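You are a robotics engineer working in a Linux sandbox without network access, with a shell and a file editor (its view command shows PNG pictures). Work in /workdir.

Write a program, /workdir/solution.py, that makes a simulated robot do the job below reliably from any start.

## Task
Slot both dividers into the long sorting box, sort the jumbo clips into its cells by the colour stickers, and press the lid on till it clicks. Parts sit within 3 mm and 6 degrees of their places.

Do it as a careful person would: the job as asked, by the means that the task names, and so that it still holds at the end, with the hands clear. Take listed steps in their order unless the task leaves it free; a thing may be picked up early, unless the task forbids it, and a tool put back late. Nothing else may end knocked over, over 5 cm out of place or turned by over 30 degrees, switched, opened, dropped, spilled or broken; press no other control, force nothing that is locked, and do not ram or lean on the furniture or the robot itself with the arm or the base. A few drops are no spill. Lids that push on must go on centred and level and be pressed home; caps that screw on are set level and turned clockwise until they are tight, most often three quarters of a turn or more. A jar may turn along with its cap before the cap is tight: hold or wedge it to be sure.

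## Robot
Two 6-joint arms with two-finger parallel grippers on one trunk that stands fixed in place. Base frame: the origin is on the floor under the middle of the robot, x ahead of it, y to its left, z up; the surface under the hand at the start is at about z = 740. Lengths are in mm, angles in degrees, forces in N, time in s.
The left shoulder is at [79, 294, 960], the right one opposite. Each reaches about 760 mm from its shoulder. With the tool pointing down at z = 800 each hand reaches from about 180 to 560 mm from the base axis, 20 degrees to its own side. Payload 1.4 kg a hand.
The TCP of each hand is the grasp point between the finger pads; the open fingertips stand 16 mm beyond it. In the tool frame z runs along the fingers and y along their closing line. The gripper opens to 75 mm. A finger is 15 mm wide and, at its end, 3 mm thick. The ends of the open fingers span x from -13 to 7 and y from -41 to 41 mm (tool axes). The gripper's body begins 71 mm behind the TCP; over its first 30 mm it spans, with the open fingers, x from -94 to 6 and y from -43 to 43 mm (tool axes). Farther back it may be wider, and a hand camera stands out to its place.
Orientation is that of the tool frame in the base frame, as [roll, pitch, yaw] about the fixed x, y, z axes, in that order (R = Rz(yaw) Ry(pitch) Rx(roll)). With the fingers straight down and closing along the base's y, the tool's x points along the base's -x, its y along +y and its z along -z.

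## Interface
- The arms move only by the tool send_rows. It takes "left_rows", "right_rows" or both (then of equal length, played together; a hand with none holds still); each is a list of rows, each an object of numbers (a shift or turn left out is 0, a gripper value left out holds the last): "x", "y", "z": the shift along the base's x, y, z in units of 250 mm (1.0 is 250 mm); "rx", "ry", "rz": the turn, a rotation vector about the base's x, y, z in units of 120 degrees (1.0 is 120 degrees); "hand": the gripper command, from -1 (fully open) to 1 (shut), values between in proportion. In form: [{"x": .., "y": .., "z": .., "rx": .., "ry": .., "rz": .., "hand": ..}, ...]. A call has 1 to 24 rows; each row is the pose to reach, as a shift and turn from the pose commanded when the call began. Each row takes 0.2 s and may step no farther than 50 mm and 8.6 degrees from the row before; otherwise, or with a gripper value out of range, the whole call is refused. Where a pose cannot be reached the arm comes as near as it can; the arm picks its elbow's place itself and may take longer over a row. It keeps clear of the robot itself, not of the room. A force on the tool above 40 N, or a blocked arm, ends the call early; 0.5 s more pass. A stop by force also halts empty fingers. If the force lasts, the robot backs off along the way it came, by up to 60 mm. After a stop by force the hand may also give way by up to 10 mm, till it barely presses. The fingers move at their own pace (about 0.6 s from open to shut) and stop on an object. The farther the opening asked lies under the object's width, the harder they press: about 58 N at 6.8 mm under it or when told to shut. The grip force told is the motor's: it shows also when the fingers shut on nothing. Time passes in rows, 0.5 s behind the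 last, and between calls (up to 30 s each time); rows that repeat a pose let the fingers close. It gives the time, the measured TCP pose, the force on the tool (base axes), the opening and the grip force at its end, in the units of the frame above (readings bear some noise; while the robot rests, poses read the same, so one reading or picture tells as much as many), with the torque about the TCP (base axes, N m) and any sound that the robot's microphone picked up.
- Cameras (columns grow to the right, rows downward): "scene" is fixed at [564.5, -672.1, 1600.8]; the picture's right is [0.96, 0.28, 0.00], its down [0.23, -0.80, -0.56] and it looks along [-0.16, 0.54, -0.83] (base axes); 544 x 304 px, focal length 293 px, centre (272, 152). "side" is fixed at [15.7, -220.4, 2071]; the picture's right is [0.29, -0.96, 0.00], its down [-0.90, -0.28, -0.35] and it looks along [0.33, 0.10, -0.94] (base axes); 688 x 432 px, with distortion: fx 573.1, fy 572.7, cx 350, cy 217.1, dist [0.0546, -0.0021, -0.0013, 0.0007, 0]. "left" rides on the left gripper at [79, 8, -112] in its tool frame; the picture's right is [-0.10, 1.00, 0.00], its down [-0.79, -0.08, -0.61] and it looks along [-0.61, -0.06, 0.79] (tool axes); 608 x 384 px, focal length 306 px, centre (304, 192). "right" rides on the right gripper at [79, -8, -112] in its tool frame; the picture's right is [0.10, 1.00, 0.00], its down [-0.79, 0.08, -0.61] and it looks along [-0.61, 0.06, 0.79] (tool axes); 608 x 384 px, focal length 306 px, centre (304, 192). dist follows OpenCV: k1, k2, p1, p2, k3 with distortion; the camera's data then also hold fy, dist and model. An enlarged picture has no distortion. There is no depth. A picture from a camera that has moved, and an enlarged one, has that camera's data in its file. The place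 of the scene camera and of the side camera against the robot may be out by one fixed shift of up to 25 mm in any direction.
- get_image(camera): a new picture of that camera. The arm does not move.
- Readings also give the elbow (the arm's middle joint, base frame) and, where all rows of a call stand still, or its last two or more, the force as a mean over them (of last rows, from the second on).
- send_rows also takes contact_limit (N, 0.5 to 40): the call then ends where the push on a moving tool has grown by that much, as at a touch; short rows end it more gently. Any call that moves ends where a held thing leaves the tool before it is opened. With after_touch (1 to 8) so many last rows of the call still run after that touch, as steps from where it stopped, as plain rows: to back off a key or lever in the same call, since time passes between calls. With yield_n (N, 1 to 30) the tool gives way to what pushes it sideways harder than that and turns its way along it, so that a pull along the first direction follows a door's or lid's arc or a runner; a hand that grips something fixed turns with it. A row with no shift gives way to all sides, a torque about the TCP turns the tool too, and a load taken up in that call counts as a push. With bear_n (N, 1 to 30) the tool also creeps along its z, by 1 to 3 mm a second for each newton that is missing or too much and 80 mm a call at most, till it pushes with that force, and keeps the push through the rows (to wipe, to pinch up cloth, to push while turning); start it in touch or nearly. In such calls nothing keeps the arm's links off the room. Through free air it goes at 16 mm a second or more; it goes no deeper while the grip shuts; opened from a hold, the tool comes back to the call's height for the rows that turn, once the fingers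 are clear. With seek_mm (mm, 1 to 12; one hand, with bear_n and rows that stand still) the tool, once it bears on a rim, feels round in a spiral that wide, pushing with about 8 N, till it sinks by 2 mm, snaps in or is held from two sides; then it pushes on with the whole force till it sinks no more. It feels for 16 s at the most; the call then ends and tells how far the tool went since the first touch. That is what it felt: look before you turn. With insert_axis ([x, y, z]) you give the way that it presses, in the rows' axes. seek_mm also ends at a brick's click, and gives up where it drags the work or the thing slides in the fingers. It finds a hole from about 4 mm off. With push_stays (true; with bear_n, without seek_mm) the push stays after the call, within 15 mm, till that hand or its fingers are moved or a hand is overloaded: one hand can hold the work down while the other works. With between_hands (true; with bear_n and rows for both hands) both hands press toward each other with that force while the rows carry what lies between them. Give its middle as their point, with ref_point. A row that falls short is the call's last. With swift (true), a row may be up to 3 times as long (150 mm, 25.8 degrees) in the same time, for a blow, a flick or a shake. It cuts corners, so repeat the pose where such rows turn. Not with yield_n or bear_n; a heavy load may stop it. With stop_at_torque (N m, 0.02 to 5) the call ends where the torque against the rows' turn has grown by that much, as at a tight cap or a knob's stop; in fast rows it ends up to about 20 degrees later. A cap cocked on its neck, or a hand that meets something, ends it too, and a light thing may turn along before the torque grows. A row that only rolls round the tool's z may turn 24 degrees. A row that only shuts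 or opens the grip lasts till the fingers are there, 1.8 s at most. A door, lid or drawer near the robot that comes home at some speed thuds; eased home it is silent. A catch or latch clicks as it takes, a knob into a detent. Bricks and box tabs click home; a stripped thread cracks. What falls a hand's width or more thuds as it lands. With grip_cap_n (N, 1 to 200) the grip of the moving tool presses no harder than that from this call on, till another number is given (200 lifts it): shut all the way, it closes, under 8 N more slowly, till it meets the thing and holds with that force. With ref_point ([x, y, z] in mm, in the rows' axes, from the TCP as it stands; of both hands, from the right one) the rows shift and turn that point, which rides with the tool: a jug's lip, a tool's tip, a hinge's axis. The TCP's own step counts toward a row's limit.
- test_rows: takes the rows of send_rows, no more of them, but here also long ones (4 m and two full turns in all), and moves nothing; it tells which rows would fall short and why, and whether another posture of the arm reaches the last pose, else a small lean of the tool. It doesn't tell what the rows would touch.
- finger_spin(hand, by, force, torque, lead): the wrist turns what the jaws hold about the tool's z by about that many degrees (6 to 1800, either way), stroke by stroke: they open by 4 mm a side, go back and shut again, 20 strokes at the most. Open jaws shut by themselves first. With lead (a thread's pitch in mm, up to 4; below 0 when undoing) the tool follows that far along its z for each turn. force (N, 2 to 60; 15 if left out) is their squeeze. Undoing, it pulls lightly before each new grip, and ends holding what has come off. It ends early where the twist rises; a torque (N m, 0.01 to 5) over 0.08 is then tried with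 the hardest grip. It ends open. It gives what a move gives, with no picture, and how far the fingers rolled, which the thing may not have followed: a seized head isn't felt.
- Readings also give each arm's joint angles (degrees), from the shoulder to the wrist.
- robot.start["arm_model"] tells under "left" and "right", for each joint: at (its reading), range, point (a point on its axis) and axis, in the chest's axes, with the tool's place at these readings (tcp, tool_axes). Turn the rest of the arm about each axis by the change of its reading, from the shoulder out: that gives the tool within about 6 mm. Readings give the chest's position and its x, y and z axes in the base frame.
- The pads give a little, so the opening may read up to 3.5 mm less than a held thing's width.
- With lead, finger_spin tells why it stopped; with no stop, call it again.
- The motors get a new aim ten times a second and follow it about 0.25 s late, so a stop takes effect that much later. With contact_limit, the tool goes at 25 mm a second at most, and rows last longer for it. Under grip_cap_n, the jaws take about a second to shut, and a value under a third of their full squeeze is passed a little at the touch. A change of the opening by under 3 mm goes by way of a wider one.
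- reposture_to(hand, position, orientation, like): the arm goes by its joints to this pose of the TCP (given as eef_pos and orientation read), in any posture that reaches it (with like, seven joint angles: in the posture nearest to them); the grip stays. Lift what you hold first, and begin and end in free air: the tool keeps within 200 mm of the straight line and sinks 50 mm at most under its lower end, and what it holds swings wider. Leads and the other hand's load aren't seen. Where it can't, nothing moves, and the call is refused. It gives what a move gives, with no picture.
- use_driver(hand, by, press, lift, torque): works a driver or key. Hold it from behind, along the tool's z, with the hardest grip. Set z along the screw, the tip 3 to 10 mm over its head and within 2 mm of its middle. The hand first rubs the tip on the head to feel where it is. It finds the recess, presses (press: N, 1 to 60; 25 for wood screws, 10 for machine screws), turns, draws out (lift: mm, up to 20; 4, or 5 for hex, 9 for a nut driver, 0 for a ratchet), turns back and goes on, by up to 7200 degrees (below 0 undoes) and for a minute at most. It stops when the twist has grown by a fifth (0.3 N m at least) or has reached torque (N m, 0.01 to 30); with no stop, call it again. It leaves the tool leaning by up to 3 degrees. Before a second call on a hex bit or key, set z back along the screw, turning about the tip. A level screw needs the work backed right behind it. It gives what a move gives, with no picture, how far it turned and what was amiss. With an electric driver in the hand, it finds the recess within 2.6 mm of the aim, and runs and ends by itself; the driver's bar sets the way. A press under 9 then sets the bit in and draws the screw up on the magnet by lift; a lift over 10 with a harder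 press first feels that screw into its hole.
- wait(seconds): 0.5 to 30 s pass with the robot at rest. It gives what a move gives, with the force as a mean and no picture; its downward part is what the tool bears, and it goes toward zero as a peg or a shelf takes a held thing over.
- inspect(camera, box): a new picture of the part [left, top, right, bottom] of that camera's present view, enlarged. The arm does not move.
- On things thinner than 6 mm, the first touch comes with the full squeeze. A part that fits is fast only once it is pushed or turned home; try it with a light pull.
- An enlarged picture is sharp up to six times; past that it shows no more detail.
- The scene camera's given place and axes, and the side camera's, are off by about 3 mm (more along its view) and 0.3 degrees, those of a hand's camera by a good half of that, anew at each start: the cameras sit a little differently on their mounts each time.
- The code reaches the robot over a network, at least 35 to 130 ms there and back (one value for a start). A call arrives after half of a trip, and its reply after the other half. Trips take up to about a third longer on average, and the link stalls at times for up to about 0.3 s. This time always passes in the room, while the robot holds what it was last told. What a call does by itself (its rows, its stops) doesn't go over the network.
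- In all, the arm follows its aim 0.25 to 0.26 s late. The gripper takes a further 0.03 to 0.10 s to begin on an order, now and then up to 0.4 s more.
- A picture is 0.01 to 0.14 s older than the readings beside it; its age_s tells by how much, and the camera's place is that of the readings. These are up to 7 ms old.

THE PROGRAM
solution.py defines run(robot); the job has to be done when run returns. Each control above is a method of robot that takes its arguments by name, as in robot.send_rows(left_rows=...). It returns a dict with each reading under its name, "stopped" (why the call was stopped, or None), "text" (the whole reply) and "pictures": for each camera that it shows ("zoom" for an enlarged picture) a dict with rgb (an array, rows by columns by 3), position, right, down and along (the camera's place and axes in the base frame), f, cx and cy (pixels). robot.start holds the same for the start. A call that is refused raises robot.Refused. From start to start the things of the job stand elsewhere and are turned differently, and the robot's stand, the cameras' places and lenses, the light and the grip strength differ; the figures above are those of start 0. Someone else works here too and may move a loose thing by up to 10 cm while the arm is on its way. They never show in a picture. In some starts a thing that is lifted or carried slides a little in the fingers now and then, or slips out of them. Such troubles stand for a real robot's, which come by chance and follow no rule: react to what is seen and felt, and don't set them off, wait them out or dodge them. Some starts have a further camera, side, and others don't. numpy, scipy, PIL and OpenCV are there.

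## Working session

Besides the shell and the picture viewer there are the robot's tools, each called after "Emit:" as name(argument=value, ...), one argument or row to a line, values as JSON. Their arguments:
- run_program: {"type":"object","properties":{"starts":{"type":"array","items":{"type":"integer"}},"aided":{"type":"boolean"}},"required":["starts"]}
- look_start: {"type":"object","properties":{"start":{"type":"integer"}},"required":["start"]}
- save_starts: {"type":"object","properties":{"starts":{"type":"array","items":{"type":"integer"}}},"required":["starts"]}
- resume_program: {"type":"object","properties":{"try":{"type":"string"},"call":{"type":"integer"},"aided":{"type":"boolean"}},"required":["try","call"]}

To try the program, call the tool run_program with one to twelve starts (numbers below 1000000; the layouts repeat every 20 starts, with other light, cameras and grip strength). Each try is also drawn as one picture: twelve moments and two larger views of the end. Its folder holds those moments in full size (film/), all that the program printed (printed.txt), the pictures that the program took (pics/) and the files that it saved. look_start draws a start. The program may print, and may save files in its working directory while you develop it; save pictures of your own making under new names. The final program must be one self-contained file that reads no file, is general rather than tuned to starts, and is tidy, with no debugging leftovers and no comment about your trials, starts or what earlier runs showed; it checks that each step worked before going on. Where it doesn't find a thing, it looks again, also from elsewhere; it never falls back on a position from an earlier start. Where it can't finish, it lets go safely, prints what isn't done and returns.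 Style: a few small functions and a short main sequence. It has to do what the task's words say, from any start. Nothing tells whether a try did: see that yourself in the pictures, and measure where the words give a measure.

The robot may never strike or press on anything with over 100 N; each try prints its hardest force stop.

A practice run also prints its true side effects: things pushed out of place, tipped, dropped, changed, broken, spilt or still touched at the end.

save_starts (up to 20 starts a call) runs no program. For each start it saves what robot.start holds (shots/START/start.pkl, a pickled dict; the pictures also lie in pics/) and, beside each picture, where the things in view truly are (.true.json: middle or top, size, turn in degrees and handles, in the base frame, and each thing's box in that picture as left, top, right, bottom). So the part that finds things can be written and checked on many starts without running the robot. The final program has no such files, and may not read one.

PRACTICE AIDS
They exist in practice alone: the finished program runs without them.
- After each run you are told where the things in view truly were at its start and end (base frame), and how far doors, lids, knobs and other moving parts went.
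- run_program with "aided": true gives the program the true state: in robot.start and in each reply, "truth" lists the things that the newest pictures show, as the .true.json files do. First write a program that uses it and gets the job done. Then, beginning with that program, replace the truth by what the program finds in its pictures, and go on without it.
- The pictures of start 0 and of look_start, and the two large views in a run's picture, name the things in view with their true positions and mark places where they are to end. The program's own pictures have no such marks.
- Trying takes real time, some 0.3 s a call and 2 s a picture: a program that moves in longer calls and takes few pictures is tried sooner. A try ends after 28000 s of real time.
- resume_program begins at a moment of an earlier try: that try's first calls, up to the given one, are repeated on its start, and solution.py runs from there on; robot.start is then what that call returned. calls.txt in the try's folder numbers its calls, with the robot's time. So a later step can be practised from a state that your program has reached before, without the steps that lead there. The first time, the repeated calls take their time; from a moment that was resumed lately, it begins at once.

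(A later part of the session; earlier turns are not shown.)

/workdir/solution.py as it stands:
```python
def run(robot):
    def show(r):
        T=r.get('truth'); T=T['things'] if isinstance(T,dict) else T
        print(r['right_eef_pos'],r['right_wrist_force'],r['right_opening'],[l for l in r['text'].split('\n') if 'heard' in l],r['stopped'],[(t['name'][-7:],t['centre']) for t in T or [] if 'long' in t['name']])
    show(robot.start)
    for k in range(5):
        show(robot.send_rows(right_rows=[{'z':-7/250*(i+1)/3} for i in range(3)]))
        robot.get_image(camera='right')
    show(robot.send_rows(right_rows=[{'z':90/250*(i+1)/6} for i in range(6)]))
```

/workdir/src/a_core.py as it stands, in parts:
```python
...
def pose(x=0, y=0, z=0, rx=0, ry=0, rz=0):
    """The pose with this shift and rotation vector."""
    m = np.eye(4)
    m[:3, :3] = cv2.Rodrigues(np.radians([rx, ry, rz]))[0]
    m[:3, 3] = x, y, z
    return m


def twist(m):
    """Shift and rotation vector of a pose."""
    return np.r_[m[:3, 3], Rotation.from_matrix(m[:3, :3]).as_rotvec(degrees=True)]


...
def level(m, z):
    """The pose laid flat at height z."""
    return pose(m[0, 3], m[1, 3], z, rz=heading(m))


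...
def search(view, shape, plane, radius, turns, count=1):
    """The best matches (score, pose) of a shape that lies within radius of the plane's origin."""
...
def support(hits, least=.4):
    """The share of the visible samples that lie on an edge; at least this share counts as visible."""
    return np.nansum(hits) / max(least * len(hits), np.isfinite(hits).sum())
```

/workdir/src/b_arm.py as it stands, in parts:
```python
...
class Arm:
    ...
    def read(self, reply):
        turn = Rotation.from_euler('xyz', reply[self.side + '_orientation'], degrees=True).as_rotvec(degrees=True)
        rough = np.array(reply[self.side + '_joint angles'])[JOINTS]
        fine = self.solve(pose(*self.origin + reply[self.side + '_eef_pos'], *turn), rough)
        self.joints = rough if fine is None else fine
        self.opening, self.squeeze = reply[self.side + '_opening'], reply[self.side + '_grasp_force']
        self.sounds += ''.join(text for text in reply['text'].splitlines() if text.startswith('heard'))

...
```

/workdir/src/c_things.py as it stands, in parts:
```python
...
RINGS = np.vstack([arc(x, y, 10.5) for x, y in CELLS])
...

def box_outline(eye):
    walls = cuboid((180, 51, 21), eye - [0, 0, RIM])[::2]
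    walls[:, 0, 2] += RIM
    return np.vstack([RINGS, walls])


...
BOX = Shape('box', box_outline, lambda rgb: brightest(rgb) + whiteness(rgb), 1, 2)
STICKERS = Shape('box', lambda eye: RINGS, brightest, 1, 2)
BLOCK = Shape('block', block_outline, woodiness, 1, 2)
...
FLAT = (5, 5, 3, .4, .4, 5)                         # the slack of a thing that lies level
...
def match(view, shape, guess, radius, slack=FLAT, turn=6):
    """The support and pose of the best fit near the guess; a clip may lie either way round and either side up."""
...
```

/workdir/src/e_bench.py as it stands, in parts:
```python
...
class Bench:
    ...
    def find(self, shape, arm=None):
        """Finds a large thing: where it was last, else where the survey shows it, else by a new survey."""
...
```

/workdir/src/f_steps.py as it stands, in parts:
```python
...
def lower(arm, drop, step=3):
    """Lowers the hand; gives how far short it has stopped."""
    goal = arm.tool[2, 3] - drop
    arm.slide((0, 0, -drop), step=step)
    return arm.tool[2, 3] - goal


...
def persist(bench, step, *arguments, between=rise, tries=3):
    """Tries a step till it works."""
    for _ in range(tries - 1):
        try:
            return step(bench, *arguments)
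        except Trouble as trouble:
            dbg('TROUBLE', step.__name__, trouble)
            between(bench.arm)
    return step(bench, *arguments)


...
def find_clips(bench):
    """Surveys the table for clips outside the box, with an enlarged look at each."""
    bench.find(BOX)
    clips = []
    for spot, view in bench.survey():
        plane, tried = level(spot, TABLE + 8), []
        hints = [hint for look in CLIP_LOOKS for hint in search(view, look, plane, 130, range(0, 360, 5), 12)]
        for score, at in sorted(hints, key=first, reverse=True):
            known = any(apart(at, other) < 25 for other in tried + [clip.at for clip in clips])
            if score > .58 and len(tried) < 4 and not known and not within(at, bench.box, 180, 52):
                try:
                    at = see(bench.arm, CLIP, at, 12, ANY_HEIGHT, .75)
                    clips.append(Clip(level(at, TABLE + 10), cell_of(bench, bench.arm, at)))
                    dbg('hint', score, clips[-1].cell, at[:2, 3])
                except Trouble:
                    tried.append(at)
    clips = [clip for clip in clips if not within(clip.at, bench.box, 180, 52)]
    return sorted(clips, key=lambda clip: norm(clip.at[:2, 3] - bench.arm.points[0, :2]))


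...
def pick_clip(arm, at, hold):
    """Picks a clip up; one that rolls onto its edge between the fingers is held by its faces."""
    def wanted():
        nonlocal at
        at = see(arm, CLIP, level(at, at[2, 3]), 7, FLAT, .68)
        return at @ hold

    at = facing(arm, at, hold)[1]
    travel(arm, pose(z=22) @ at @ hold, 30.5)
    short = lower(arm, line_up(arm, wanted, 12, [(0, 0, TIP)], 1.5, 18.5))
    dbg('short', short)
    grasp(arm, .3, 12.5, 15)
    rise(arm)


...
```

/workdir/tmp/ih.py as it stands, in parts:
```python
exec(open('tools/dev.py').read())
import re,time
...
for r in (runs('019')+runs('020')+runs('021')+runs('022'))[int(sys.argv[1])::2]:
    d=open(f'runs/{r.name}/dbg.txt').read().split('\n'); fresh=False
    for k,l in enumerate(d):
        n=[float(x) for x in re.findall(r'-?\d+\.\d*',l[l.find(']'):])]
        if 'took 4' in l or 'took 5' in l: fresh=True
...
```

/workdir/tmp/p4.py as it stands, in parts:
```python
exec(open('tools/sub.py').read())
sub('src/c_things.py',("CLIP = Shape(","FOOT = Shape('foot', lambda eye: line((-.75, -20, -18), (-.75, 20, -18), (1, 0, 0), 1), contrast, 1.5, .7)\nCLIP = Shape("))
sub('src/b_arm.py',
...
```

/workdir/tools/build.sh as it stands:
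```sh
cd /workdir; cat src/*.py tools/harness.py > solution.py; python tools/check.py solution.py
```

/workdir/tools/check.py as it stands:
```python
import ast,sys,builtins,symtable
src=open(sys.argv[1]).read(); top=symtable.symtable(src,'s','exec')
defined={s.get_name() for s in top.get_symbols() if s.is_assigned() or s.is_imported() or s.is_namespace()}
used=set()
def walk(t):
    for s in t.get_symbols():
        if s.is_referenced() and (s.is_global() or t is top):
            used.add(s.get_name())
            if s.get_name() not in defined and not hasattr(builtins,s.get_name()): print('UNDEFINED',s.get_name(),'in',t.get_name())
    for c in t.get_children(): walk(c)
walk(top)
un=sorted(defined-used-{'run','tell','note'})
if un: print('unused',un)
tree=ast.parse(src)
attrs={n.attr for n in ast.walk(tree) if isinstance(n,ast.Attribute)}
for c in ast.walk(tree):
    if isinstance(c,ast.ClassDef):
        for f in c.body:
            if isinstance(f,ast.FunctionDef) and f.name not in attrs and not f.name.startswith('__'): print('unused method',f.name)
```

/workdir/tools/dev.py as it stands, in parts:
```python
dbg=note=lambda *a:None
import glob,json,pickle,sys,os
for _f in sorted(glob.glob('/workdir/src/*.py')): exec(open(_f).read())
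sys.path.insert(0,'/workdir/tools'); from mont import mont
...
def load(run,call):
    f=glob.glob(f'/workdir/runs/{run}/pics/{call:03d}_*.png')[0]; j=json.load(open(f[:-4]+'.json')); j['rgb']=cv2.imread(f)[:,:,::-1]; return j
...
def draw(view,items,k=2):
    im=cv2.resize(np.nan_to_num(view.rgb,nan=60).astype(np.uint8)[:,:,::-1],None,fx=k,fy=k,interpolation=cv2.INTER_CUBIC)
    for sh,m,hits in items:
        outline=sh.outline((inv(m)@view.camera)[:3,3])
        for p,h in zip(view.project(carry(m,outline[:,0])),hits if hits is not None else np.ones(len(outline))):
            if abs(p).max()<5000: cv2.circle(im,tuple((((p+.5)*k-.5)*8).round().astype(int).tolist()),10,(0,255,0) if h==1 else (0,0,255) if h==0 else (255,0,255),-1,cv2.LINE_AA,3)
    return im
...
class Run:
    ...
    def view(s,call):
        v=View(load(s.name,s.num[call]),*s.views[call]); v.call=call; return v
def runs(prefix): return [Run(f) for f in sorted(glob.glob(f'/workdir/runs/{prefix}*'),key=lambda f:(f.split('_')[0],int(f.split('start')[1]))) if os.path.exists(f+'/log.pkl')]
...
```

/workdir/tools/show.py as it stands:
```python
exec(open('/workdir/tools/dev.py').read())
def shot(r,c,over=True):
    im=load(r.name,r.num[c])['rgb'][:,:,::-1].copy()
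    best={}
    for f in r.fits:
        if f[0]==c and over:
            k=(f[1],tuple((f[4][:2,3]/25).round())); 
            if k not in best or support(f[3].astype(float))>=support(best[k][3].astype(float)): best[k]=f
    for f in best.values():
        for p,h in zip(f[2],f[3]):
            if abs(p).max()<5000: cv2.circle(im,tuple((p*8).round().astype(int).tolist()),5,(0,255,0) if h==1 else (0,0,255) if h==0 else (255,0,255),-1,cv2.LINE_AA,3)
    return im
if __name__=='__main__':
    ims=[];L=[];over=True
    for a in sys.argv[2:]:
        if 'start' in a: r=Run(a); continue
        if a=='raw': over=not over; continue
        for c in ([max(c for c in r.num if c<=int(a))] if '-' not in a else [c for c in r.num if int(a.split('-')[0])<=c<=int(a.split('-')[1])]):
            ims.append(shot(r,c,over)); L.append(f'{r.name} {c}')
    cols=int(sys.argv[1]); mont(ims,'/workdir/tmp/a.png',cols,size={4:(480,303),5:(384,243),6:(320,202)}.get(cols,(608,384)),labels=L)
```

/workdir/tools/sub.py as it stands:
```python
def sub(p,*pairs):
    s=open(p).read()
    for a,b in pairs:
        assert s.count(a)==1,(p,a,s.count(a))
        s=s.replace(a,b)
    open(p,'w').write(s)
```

Emit:
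resume_program(
  try="023_start223",
  call=552,
  aided=true,
)

```text
start 223: the program ran to its end; ended at 733 s after 11 calls; force stops 0; side effects: none; picture: runs/024_start223/film.png
truly, at the start (base frame, mm): long sorting box middle [284.0, -70.0, 750.0], turned 33.0 degrees; box divider middle [254.0, -196.0, 755.0], turned -89.0 degrees; box divider middle [255.0, -246.0, 755.0], turned -89.0 degrees; jumbo clip middle [202.0, 201.0, 751.0], turned -94.0 degrees; jumbo clip middle [204.0, 117.0, 751.0], turned 76.0 degrees; jumbo clip middle [248.0, 199.0, 751.0], turned -86.0 degrees; jumbo clip middle [249.0, 115.0, 751.0], turned 107.0 degrees; jumbo clip middle [291.0, 197.0, 751.0], turned -78.0 degrees; jumbo clip middle [291.0, 114.0, 751.0], turned 77.0 degrees; jumbo clip middle [336.0, 196.0, 751.0], turned 92.0 degrees; jumbo clip middle [339.0, 115.0, 751.0], turned -99.0 degrees; jumbo clip middle [384.0, 197.0, 751.0], turned -99.0 degrees; jumbo clip middle [382.0, 112.0, 751.0], turned -99.0 degrees; long box lid middle [373.0, -367.0, 744.0], turned -108.0 degrees; ribbed sorting mat middle [293.0, 156.0, 745.0], turned -90.0 degrees; slotted block middle [254.0, -220.0, 747.0], turned -89.0 degrees
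truly, at the end (base frame, mm): long sorting box middle [285.0, -70.0, 750.0], turned 31.0 degrees; box divider middle [311.0, -54.0, 751.0], turned 31.0 degrees; box divider middle [260.0, -86.0, 751.0], turned 32.0 degrees; jumbo clip middle [344.0, -54.0, 744.0], turned 36.0 degrees; jumbo clip middle [242.0, -110.0, 744.0], turned 15.0 degrees; jumbo clip middle [280.0, -59.0, 744.0], turned -149.0 degrees; jumbo clip middle [291.0, -80.0, 743.0], turned 32.0 degrees; jumbo clip middle [331.0, -25.0, 744.0], turned -145.0 degrees; jumbo clip middle [341.0, -46.0, 743.0], turned 31.0 degrees; jumbo clip middle [292.0, -80.0, 744.0], turned 33.0 degrees; jumbo clip middle [282.0, -61.0, 743.0], turned -148.0 degrees; jumbo clip middle [240.0, -112.0, 743.0], turned 36.0 degrees; jumbo clip middle [329.0, -29.0, 743.0], turned 31.0 degrees; long box lid middle [285.0, -70.0, 759.0], turned -149.0 degrees; slotted block middle [254.0, -220.0, 747.0], turned -89.0 degrees; ribbed sorting mat middle [322.0, 157.0, 745.0], turned -91.0 degrees
[289.9, -71.2, 780.1] [-1.0, -1.4, 11.0] 36.1 [] None [('ing box', [285.0, -70.0, 750.0]), ('box lid', [285.0, -70.0, 759.0])]
[289.8, -71.1, 779.8] [-1.3, -2.8, 16.0] 36.1 [] None [('ing box', [285.0, -70.0, 750.0]), ('box lid', [285.0, -70.0, 759.0])]
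[290.1, -71.1, 779.5] [-2.4, -3.5, 21.1] 36.1 [] None [('ing box', [285.0, -70.0, 750.0]), ('box lid', [285.0, -70.0, 759.0])]
[290.0, -70.9, 779.1] [-4.0, -4.0, 26.5] 36.1 [] None [('ing box', [285.0, -70.0, 750.0]), ('box lid', [285.0, -70.0, 759.0])]
[289.5, -70.9, 777.7] [-2.7, -4.5, 30.6] 36.1 [] None [('ing box', [285.0, -70.0, 750.0]), ('box lid', [285.0, -70.0, 759.0])]
[288.9, -71.6, 775.8] [-3.4, -3.9, 33.4] 36.1 [] None [('ing box', [285.0, -70.0, 750.0]), ('box lid', [285.0, -69.0, 759.0])]
[284.4, -77.0, 810.4] [-0.2, 0.1, -1.5] 36.1 [] None [('ing box', [285.0, -70.0, 750.0]), ('box lid', [285.0, -70.0, 759.0])]
```

```bash
cd /workdir && sh tools/build.sh; grep -n "" runs/023_start238/dbg.txt | sed -n '/\[39[5-9]\]/,/\[436\]/p' | cut -d: -f2- | cut -c1-130 | head -60; rm -f tmp/a.png; python tools/show.py 2 023_start238 409 423 494 568
```

```text
unused ['_sys']
[396] see clip 0.97 [ 0.26 -0.48  0.28  0.04 -0.4  -0.01] 753.06
[398] see clip 0.94 [-2.63  0.1  -0.29 -0.01 -0.38 -0.24] 752.77
[398] miss [-2.44 -0.01 12.46]
[400] see clip 0.95 [-0.04  0.14  0.22  0.03 -0.43 -0.03] 752.99
[400] miss [-1.15 -0.89 10.49]
[401] short 6.12
[402] took 10.10 24.30
[406] see box 0.57 [-3.04 -1.45  3.25 -0.04 -0.24  1.06] 744.55
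[407] see box 0.58 [-0.02  0.03  3.27  0.03 -0.26  0.01] 744.57
[409] see box 0.35 [ 6.6   5.55 -2.43 -0.08 -0.02  5.65] 738.87
[409] TROUBLE drop_clip the box is not where it was
[412] see box 0.27 [ 3.94  2.23  0.45 -0.13  0.01  2.58] 741.75
[414] find box 0.69 [ 513.42 -146.78  741.62    0.14   -0.34  -70.57]
[416] see box 0.62 [-1.77 -0.04  2.89  0.12 -0.32  0.07] 744.19
[417] see box 0.59 [-0.12 -0.08  2.77  0.07 -0.33 -0.01] 744.07
[419] see box 0.46 [ 0.77 -1.32  2.01  0.22  0.68  0.3 ] 743.31
[419] miss [ 2.71 -0.97  1.89]
[421] see box 0.41 [-0.37 -0.01  3.11  0.4   0.46 -0.01] 744.41
[421] miss [-1.69  0.03  7.89]
[423] see box 0.28 [ 6.68  4.25 -1.56 -0.06  0.1   3.72] 739.74
[423] TROUBLE drop_clip the box is not where it was
[426] see box 0.23 [ 3.75 -2.38  1.29  0.01  0.18 -1.86] 742.59
[428] find box 0.75 [ 512.45 -146.35  741.39    0.27   -0.28  -70.58]
[430] see box 0.38 [-1.72  1.88  3.36  0.18 -0.11  0.28] 744.66
[431] see box 0.59 [ 1.5  -0.1   3.66  0.23 -0.49 -0.1 ] 744.96
[433] see box 0.31 [ 4.2  -7.68  0.82 -0.02  0.24 -4.5 ] 742.12
[433] TROUBLE the box is not where it was
[438] miss [ 2.47 -0.49 10.27]
[439] miss [-0.23  0.42 10.8 ]
[448] find box 0.75 [ 514.15 -148.87  741.04   -0.09    0.05  -71.66]
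[453] see clip 0.77 [-0.45 -0.72 -0.15 -0.42  0.39  0.97] 747.85
[453] tint [0.11 0.99]
[453] hint 0.89 0 [562.42 121.62]
[473] see clip 0.97 [ -3.66 -15.91   2.62   0.11   0.53   1.79] 752.62
[473] tint [0.16 0.94]
[473] CLIP 0 0 left [ -7.84 -27.95] [547.87 129.03 752.62]
[475] see clip 0.94 [-1.45 -1.46  1.86 -0.03 -0.29  0.01] 754.48
[477] see clip 0.93 [-1.58  0.53 -1.47 -0.02 -0.37 -0.3 ] 753.01
[477] miss [-2.98 -0.61  9.37]
[479] see clip 0.94 [-0.05  0.67  0.13 -0.01 -0.2  -0.02] 753.15
[479] miss [ 1.37  1.66 14.45]
[481] see clip 0.93 [-0.37  0.23  0.1  -0.02 -0.26  0.06] 753.25
[481] miss [ 0.06  0.51 12.7 ]
[482] short 6.52
[483] took 9.90 22.40
[487] see box 0.36 [-1.02 -0.24  2.71 -0.15 -0.08  2.86] 744.01
[489] find box 0.73 [ 512.54 -146.78  741.1     0.1    -0.18  -70.61]
[491] see box 0.60 [-1.03  1.38  3.25  0.21 -0.42  0.16] 744.55
[492] see box 0.61 [-0.03 -0.02  3.16  0.22 -0.33  0.  ] 744.46
[494] see box 0.34 [ 4.28 -0.01 -1.04  0.28  0.24  0.68] 740.26
[494] TROUBLE drop_clip the box is not where it was
[497] see box 0.59 [ 2.01 -1.83  4.84  0.22 -0.38 -0.11] 746.14
[498] see box 0.59 [ 0.03 -0.03  4.89  0.25 -0.47 -0.04] 746.19
[500] see box 0.29 [2.04 2.54 1.1  0.07 0.1  2.58] 742.40
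[500] TROUBLE drop_clip the box is not where it was
[503] see box 0.53 [ 0.1  -0.63  4.77  0.14 -0.3  -0.06] 746.07
[504] see box 0.50 [-0.01  0.02  4.68  0.12 -0.23  0.  ] 745.98
[506] see box 0.36 [-1.93  0.11  3.43  0.18 -0.17  0.24] 744.73
[506] TROUBLE the box is not where it was
[511] miss [ 0.47 -0.28 10.3 ]
```

View /workdir/tmp/a.png

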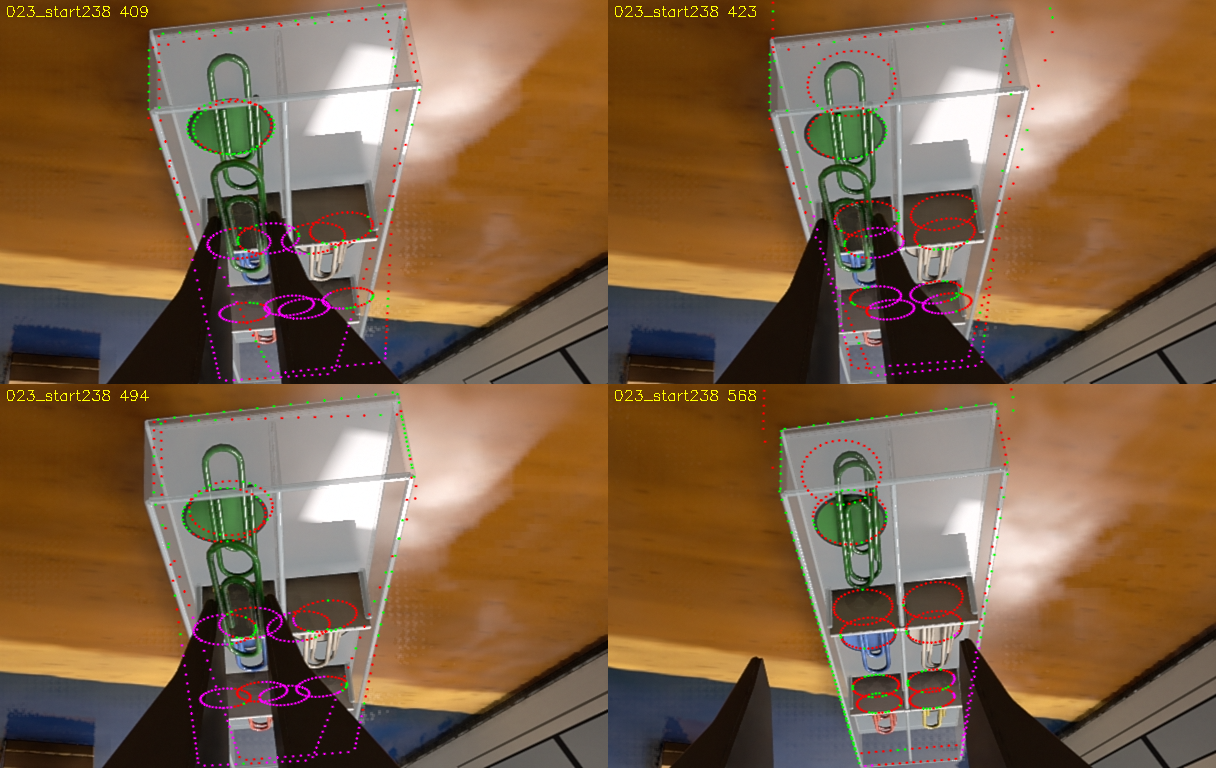

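```bash
cd /workdir && python - <<'E'
exec(open('tools/sub.py').read())
sub('src/c_things.py',('''def box_outline(eye):
''','''def rings(eye):
    """The rims of the stickers, but for what the dividers hide."""
    x = RINGS[:, 0, 0]
    return RINGS[np.digitize(x, (-30, 30)) == np.digitize(x + (eye[0] - x) * 18 / eye[2], (-30, 30))]


def box_outline(eye):
'''),("np.vstack([RINGS, walls])","np.vstack([rings(eye), walls])"),("Shape('box', lambda eye: RINGS,","Shape('box', rings,"))
E
cat > tmp/bx.py <<'E'
exec(open('tools/dev.py').read())
import re
res=[]
for r in (runs('022')+runs('023'))[int(sys.argv[1])::2]:
    d=open(f'runs/{r.name}/dbg.txt').read().split('\n'); lid=False; cal=False
    for k,l in enumerate(d):
        n=[float(x) for x in re.findall(r'-?\d+\.\d*',l[l.find(']'):])]
        if 'took 5' in l: lid=True
        if 'turns' in l: cal=True
        if cal and 'see box' in l and (n[0]<.55 or k%9==0):
            c=int(l[1:l.find(']')]); v=r.view(c); sh=STICKERS if lid else BOX
            F=[f for f in r.fits if f[0]==c and f[1]=='box']; at=max(F,key=lambda f:support(f[3].astype(float)))[4]
            guess=at@inv(pose(*n[1:7]))
            s,m=match(v,sh,guess,10,FLAT)
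            res.append((r.name[9:],c,lid,n[0],s,twist(inv(guess)@at),twist(inv(guess)@m)))
pickle.dump(res,open(f'tmp/bx{sys.argv[1]}.pkl','wb'))
E
(python tmp/bx.py 0 & python tmp/bx.py 1; wait); cat > tmp/bxs.py <<'E'
import pickle,numpy as np
np.set_printoptions(precision=1,suppress=True,linewidth=200)
R=pickle.load(open('tmp/bx0.pkl','rb'))+pickle.load(open('tmp/bx1.pkl','rb'))
print(len(R)); o=np.array([r[3] for r in R]); n=np.array([r[4] for r in R])
print(np.percentile(o,[0,2,10,30,50,90]).round(2).tolist(),np.percentile(n,[0,2,10,30,50,90]).round(2).tolist())
for r in R:
    if r[4]<.5 or abs((r[5]-r[6])[[0,1,5]]).max()>1: print(r[0],r[1],r[2],'%.2f %.2f'%r[3:5],r[5][[0,1,2,5]],r[6][[0,1,2,5]])
E
python tmp/bxs.py
```

```text
209
[0.23, 0.31, 0.46, 0.67, 0.73, 0.91] [0.38, 0.48, 0.62, 0.75, 0.79, 0.91]
209 288 False 0.53 0.72 [ 0.6 -0.6 -0.2  0.4] [-0.6  0.  -1.1  0. ]
238 409 False 0.35 0.64 [ 6.6  5.6 -2.4  5.7] [ 0.6 -0.4  3.1  0.2]
238 412 False 0.27 0.71 [3.9 2.2 0.5 2.6] [ 0.8 -0.5  4.9 -0. ]
238 419 False 0.46 0.67 [ 0.8 -1.3  2.   0.3] [ 2.5 -1.7  2.8  0. ]
238 423 False 0.28 0.59 [ 6.7  4.3 -1.6  3.7] [ 0.4 -0.1  3.1 -0.2]
238 426 False 0.23 0.68 [ 3.8 -2.4  1.3 -1.9] [ 1.6  0.8  4.7 -0.3]
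238 430 False 0.38 0.69 [-1.7  1.9  3.4  0.3] [-0.3  1.9  3.5  0.2]
238 433 False 0.31 0.52 [ 4.2 -7.7  0.8 -4.5] [ 3.1 -1.3 -0.6  0.2]
238 487 False 0.36 0.72 [-1.  -0.2  2.7  2.9] [-1.5 -2.2  4.1  1. ]
238 494 False 0.34 0.48 [ 4.3 -0.  -1.   0.7] [ 3.1 -1.   0.2  0.1]
238 500 False 0.29 0.59 [2.  2.5 1.1 2.6] [-1.6 -0.1  3.4  0.2]
238 506 False 0.36 0.80 [-1.9  0.1  3.4  0.2] [-0.4 -0.   3.7  0.1]
238 562 False 0.42 0.80 [-1.3  0.6  3.   0.4] [0.3 0.5 3.6 0.1]
238 568 False 0.36 0.57 [-0.3 -0.8  4.2  0.4] [ 1.1 -0.9  4.   0.4]
211 415 False 0.47 0.47 [-0.2 -0.4  0.   0.1] [-0.2 -0.4  0.   0.1]
214 410 False 0.41 0.76 [ 3.1 -2.5  1.5 -3.7] [1.4 1.9 3.1 0.3]
214 411 False 0.42 0.48 [-0.1 -0.1  1.5  0.1] [-0.1 -0.2  1.4  0. ]
214 413 False 0.40 0.58 [0.9 2.8 2.4 4.7] [-0.1  2.   3.6  3.8]
223 332 False 0.37 0.39 [-0.4  0.2  0.9  1.6] [-0.4  0.1  0.6 -0.2]
223 338 False 0.38 0.38 [ 0.   0.4  0.1 -0.2] [ 0.   0.5  0.1 -0.2]
```

```bash
cd /workdir && rm -f tmp/a.png; python - <<'E'
exec(open('tools/dev.py').read())
ims=[]
for name,c in (('023_start223',332),('023_start223',338),('022_start211',415),('022_start214',413)):
    r=Run(name); v=r.view(c); F=[f for f in r.fits if f[0]==c and f[1]=='box']; at=F[0][4]
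    s,m=match(v,BOX,level(at,FLOOR),10); m,h=fit(v,BOX,m,FLAT,(.6,))
    ims.append(draw(v,[(BOX,m,h)],1))
cv2.imwrite('tmp/a.png',np.vstack([np.hstack(ims[:2]),np.hstack(ims[2:])]))
E
```

```text
(no output)
```

View /workdir/tmp/a.png

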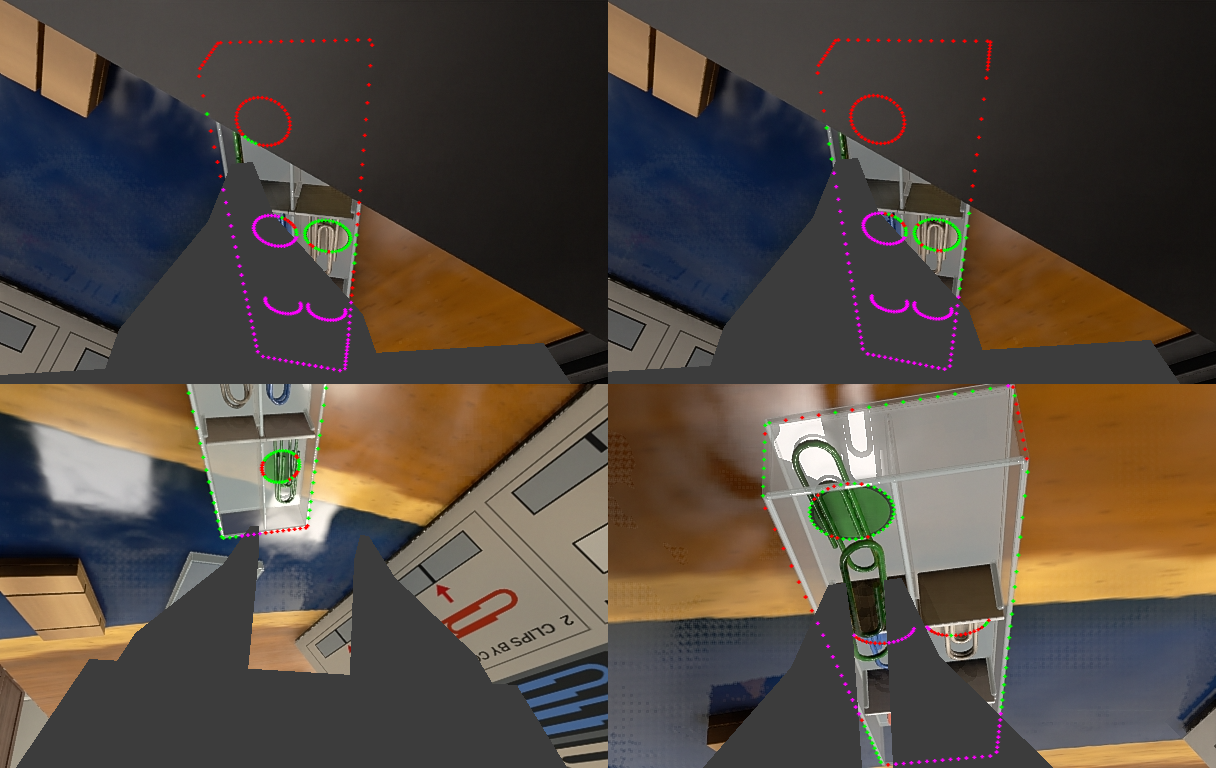

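```bash
cd /workdir && cat > tools/final.py <<'E'
import glob,re
s=''.join(open(f).read() for f in sorted(glob.glob('/workdir/src/*.py')))
s=re.sub(r"except Trouble as trouble:\n( +dbg\()",r"except Trouble:\n\1",s)
s=s.replace('short = lower(','lower(')
s=''.join(l for l in s.splitlines(True) if not l.lstrip().startswith('dbg('))
assert not re.search(r'\b(dbg|note|tell)\(',s)
open('/workdir/solution.py','w').write(s)
print(len(s.splitlines()),'lines; too long:',[i+1 for i,l in enumerate(s.splitlines()) if len(l)>120])
E
python - <<'E'
p='src/a_core.py'; s=open(p).read()
if not s.startswith('"""'):
    open(p,'w').write('''"""Slots two dividers into the sorting box, sorts the clips by the stickers' colours and presses the lid on.

Things are found by fitting their outlines to the hand cameras' pictures. The hand is lined up by sight
before it takes or places anything, and each step is checked by sight, grip or sound.
"""
'''+s)
E
python tools/final.py && python tools/check.py solution.py; python -m pyflakes solution.py 2>&1 | head; python -c "import solution"; grep -n "print\|open(" solution.py
```

```text
1235 lines; too long: []
python3.13: No module named pyflakes
1230:            print(f'Not done: {", ".join(map(first, steps[done:]))} ({trouble}).')
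1233:        print('The dividers are in, the clips are sorted and the lid has clicked on.')
```

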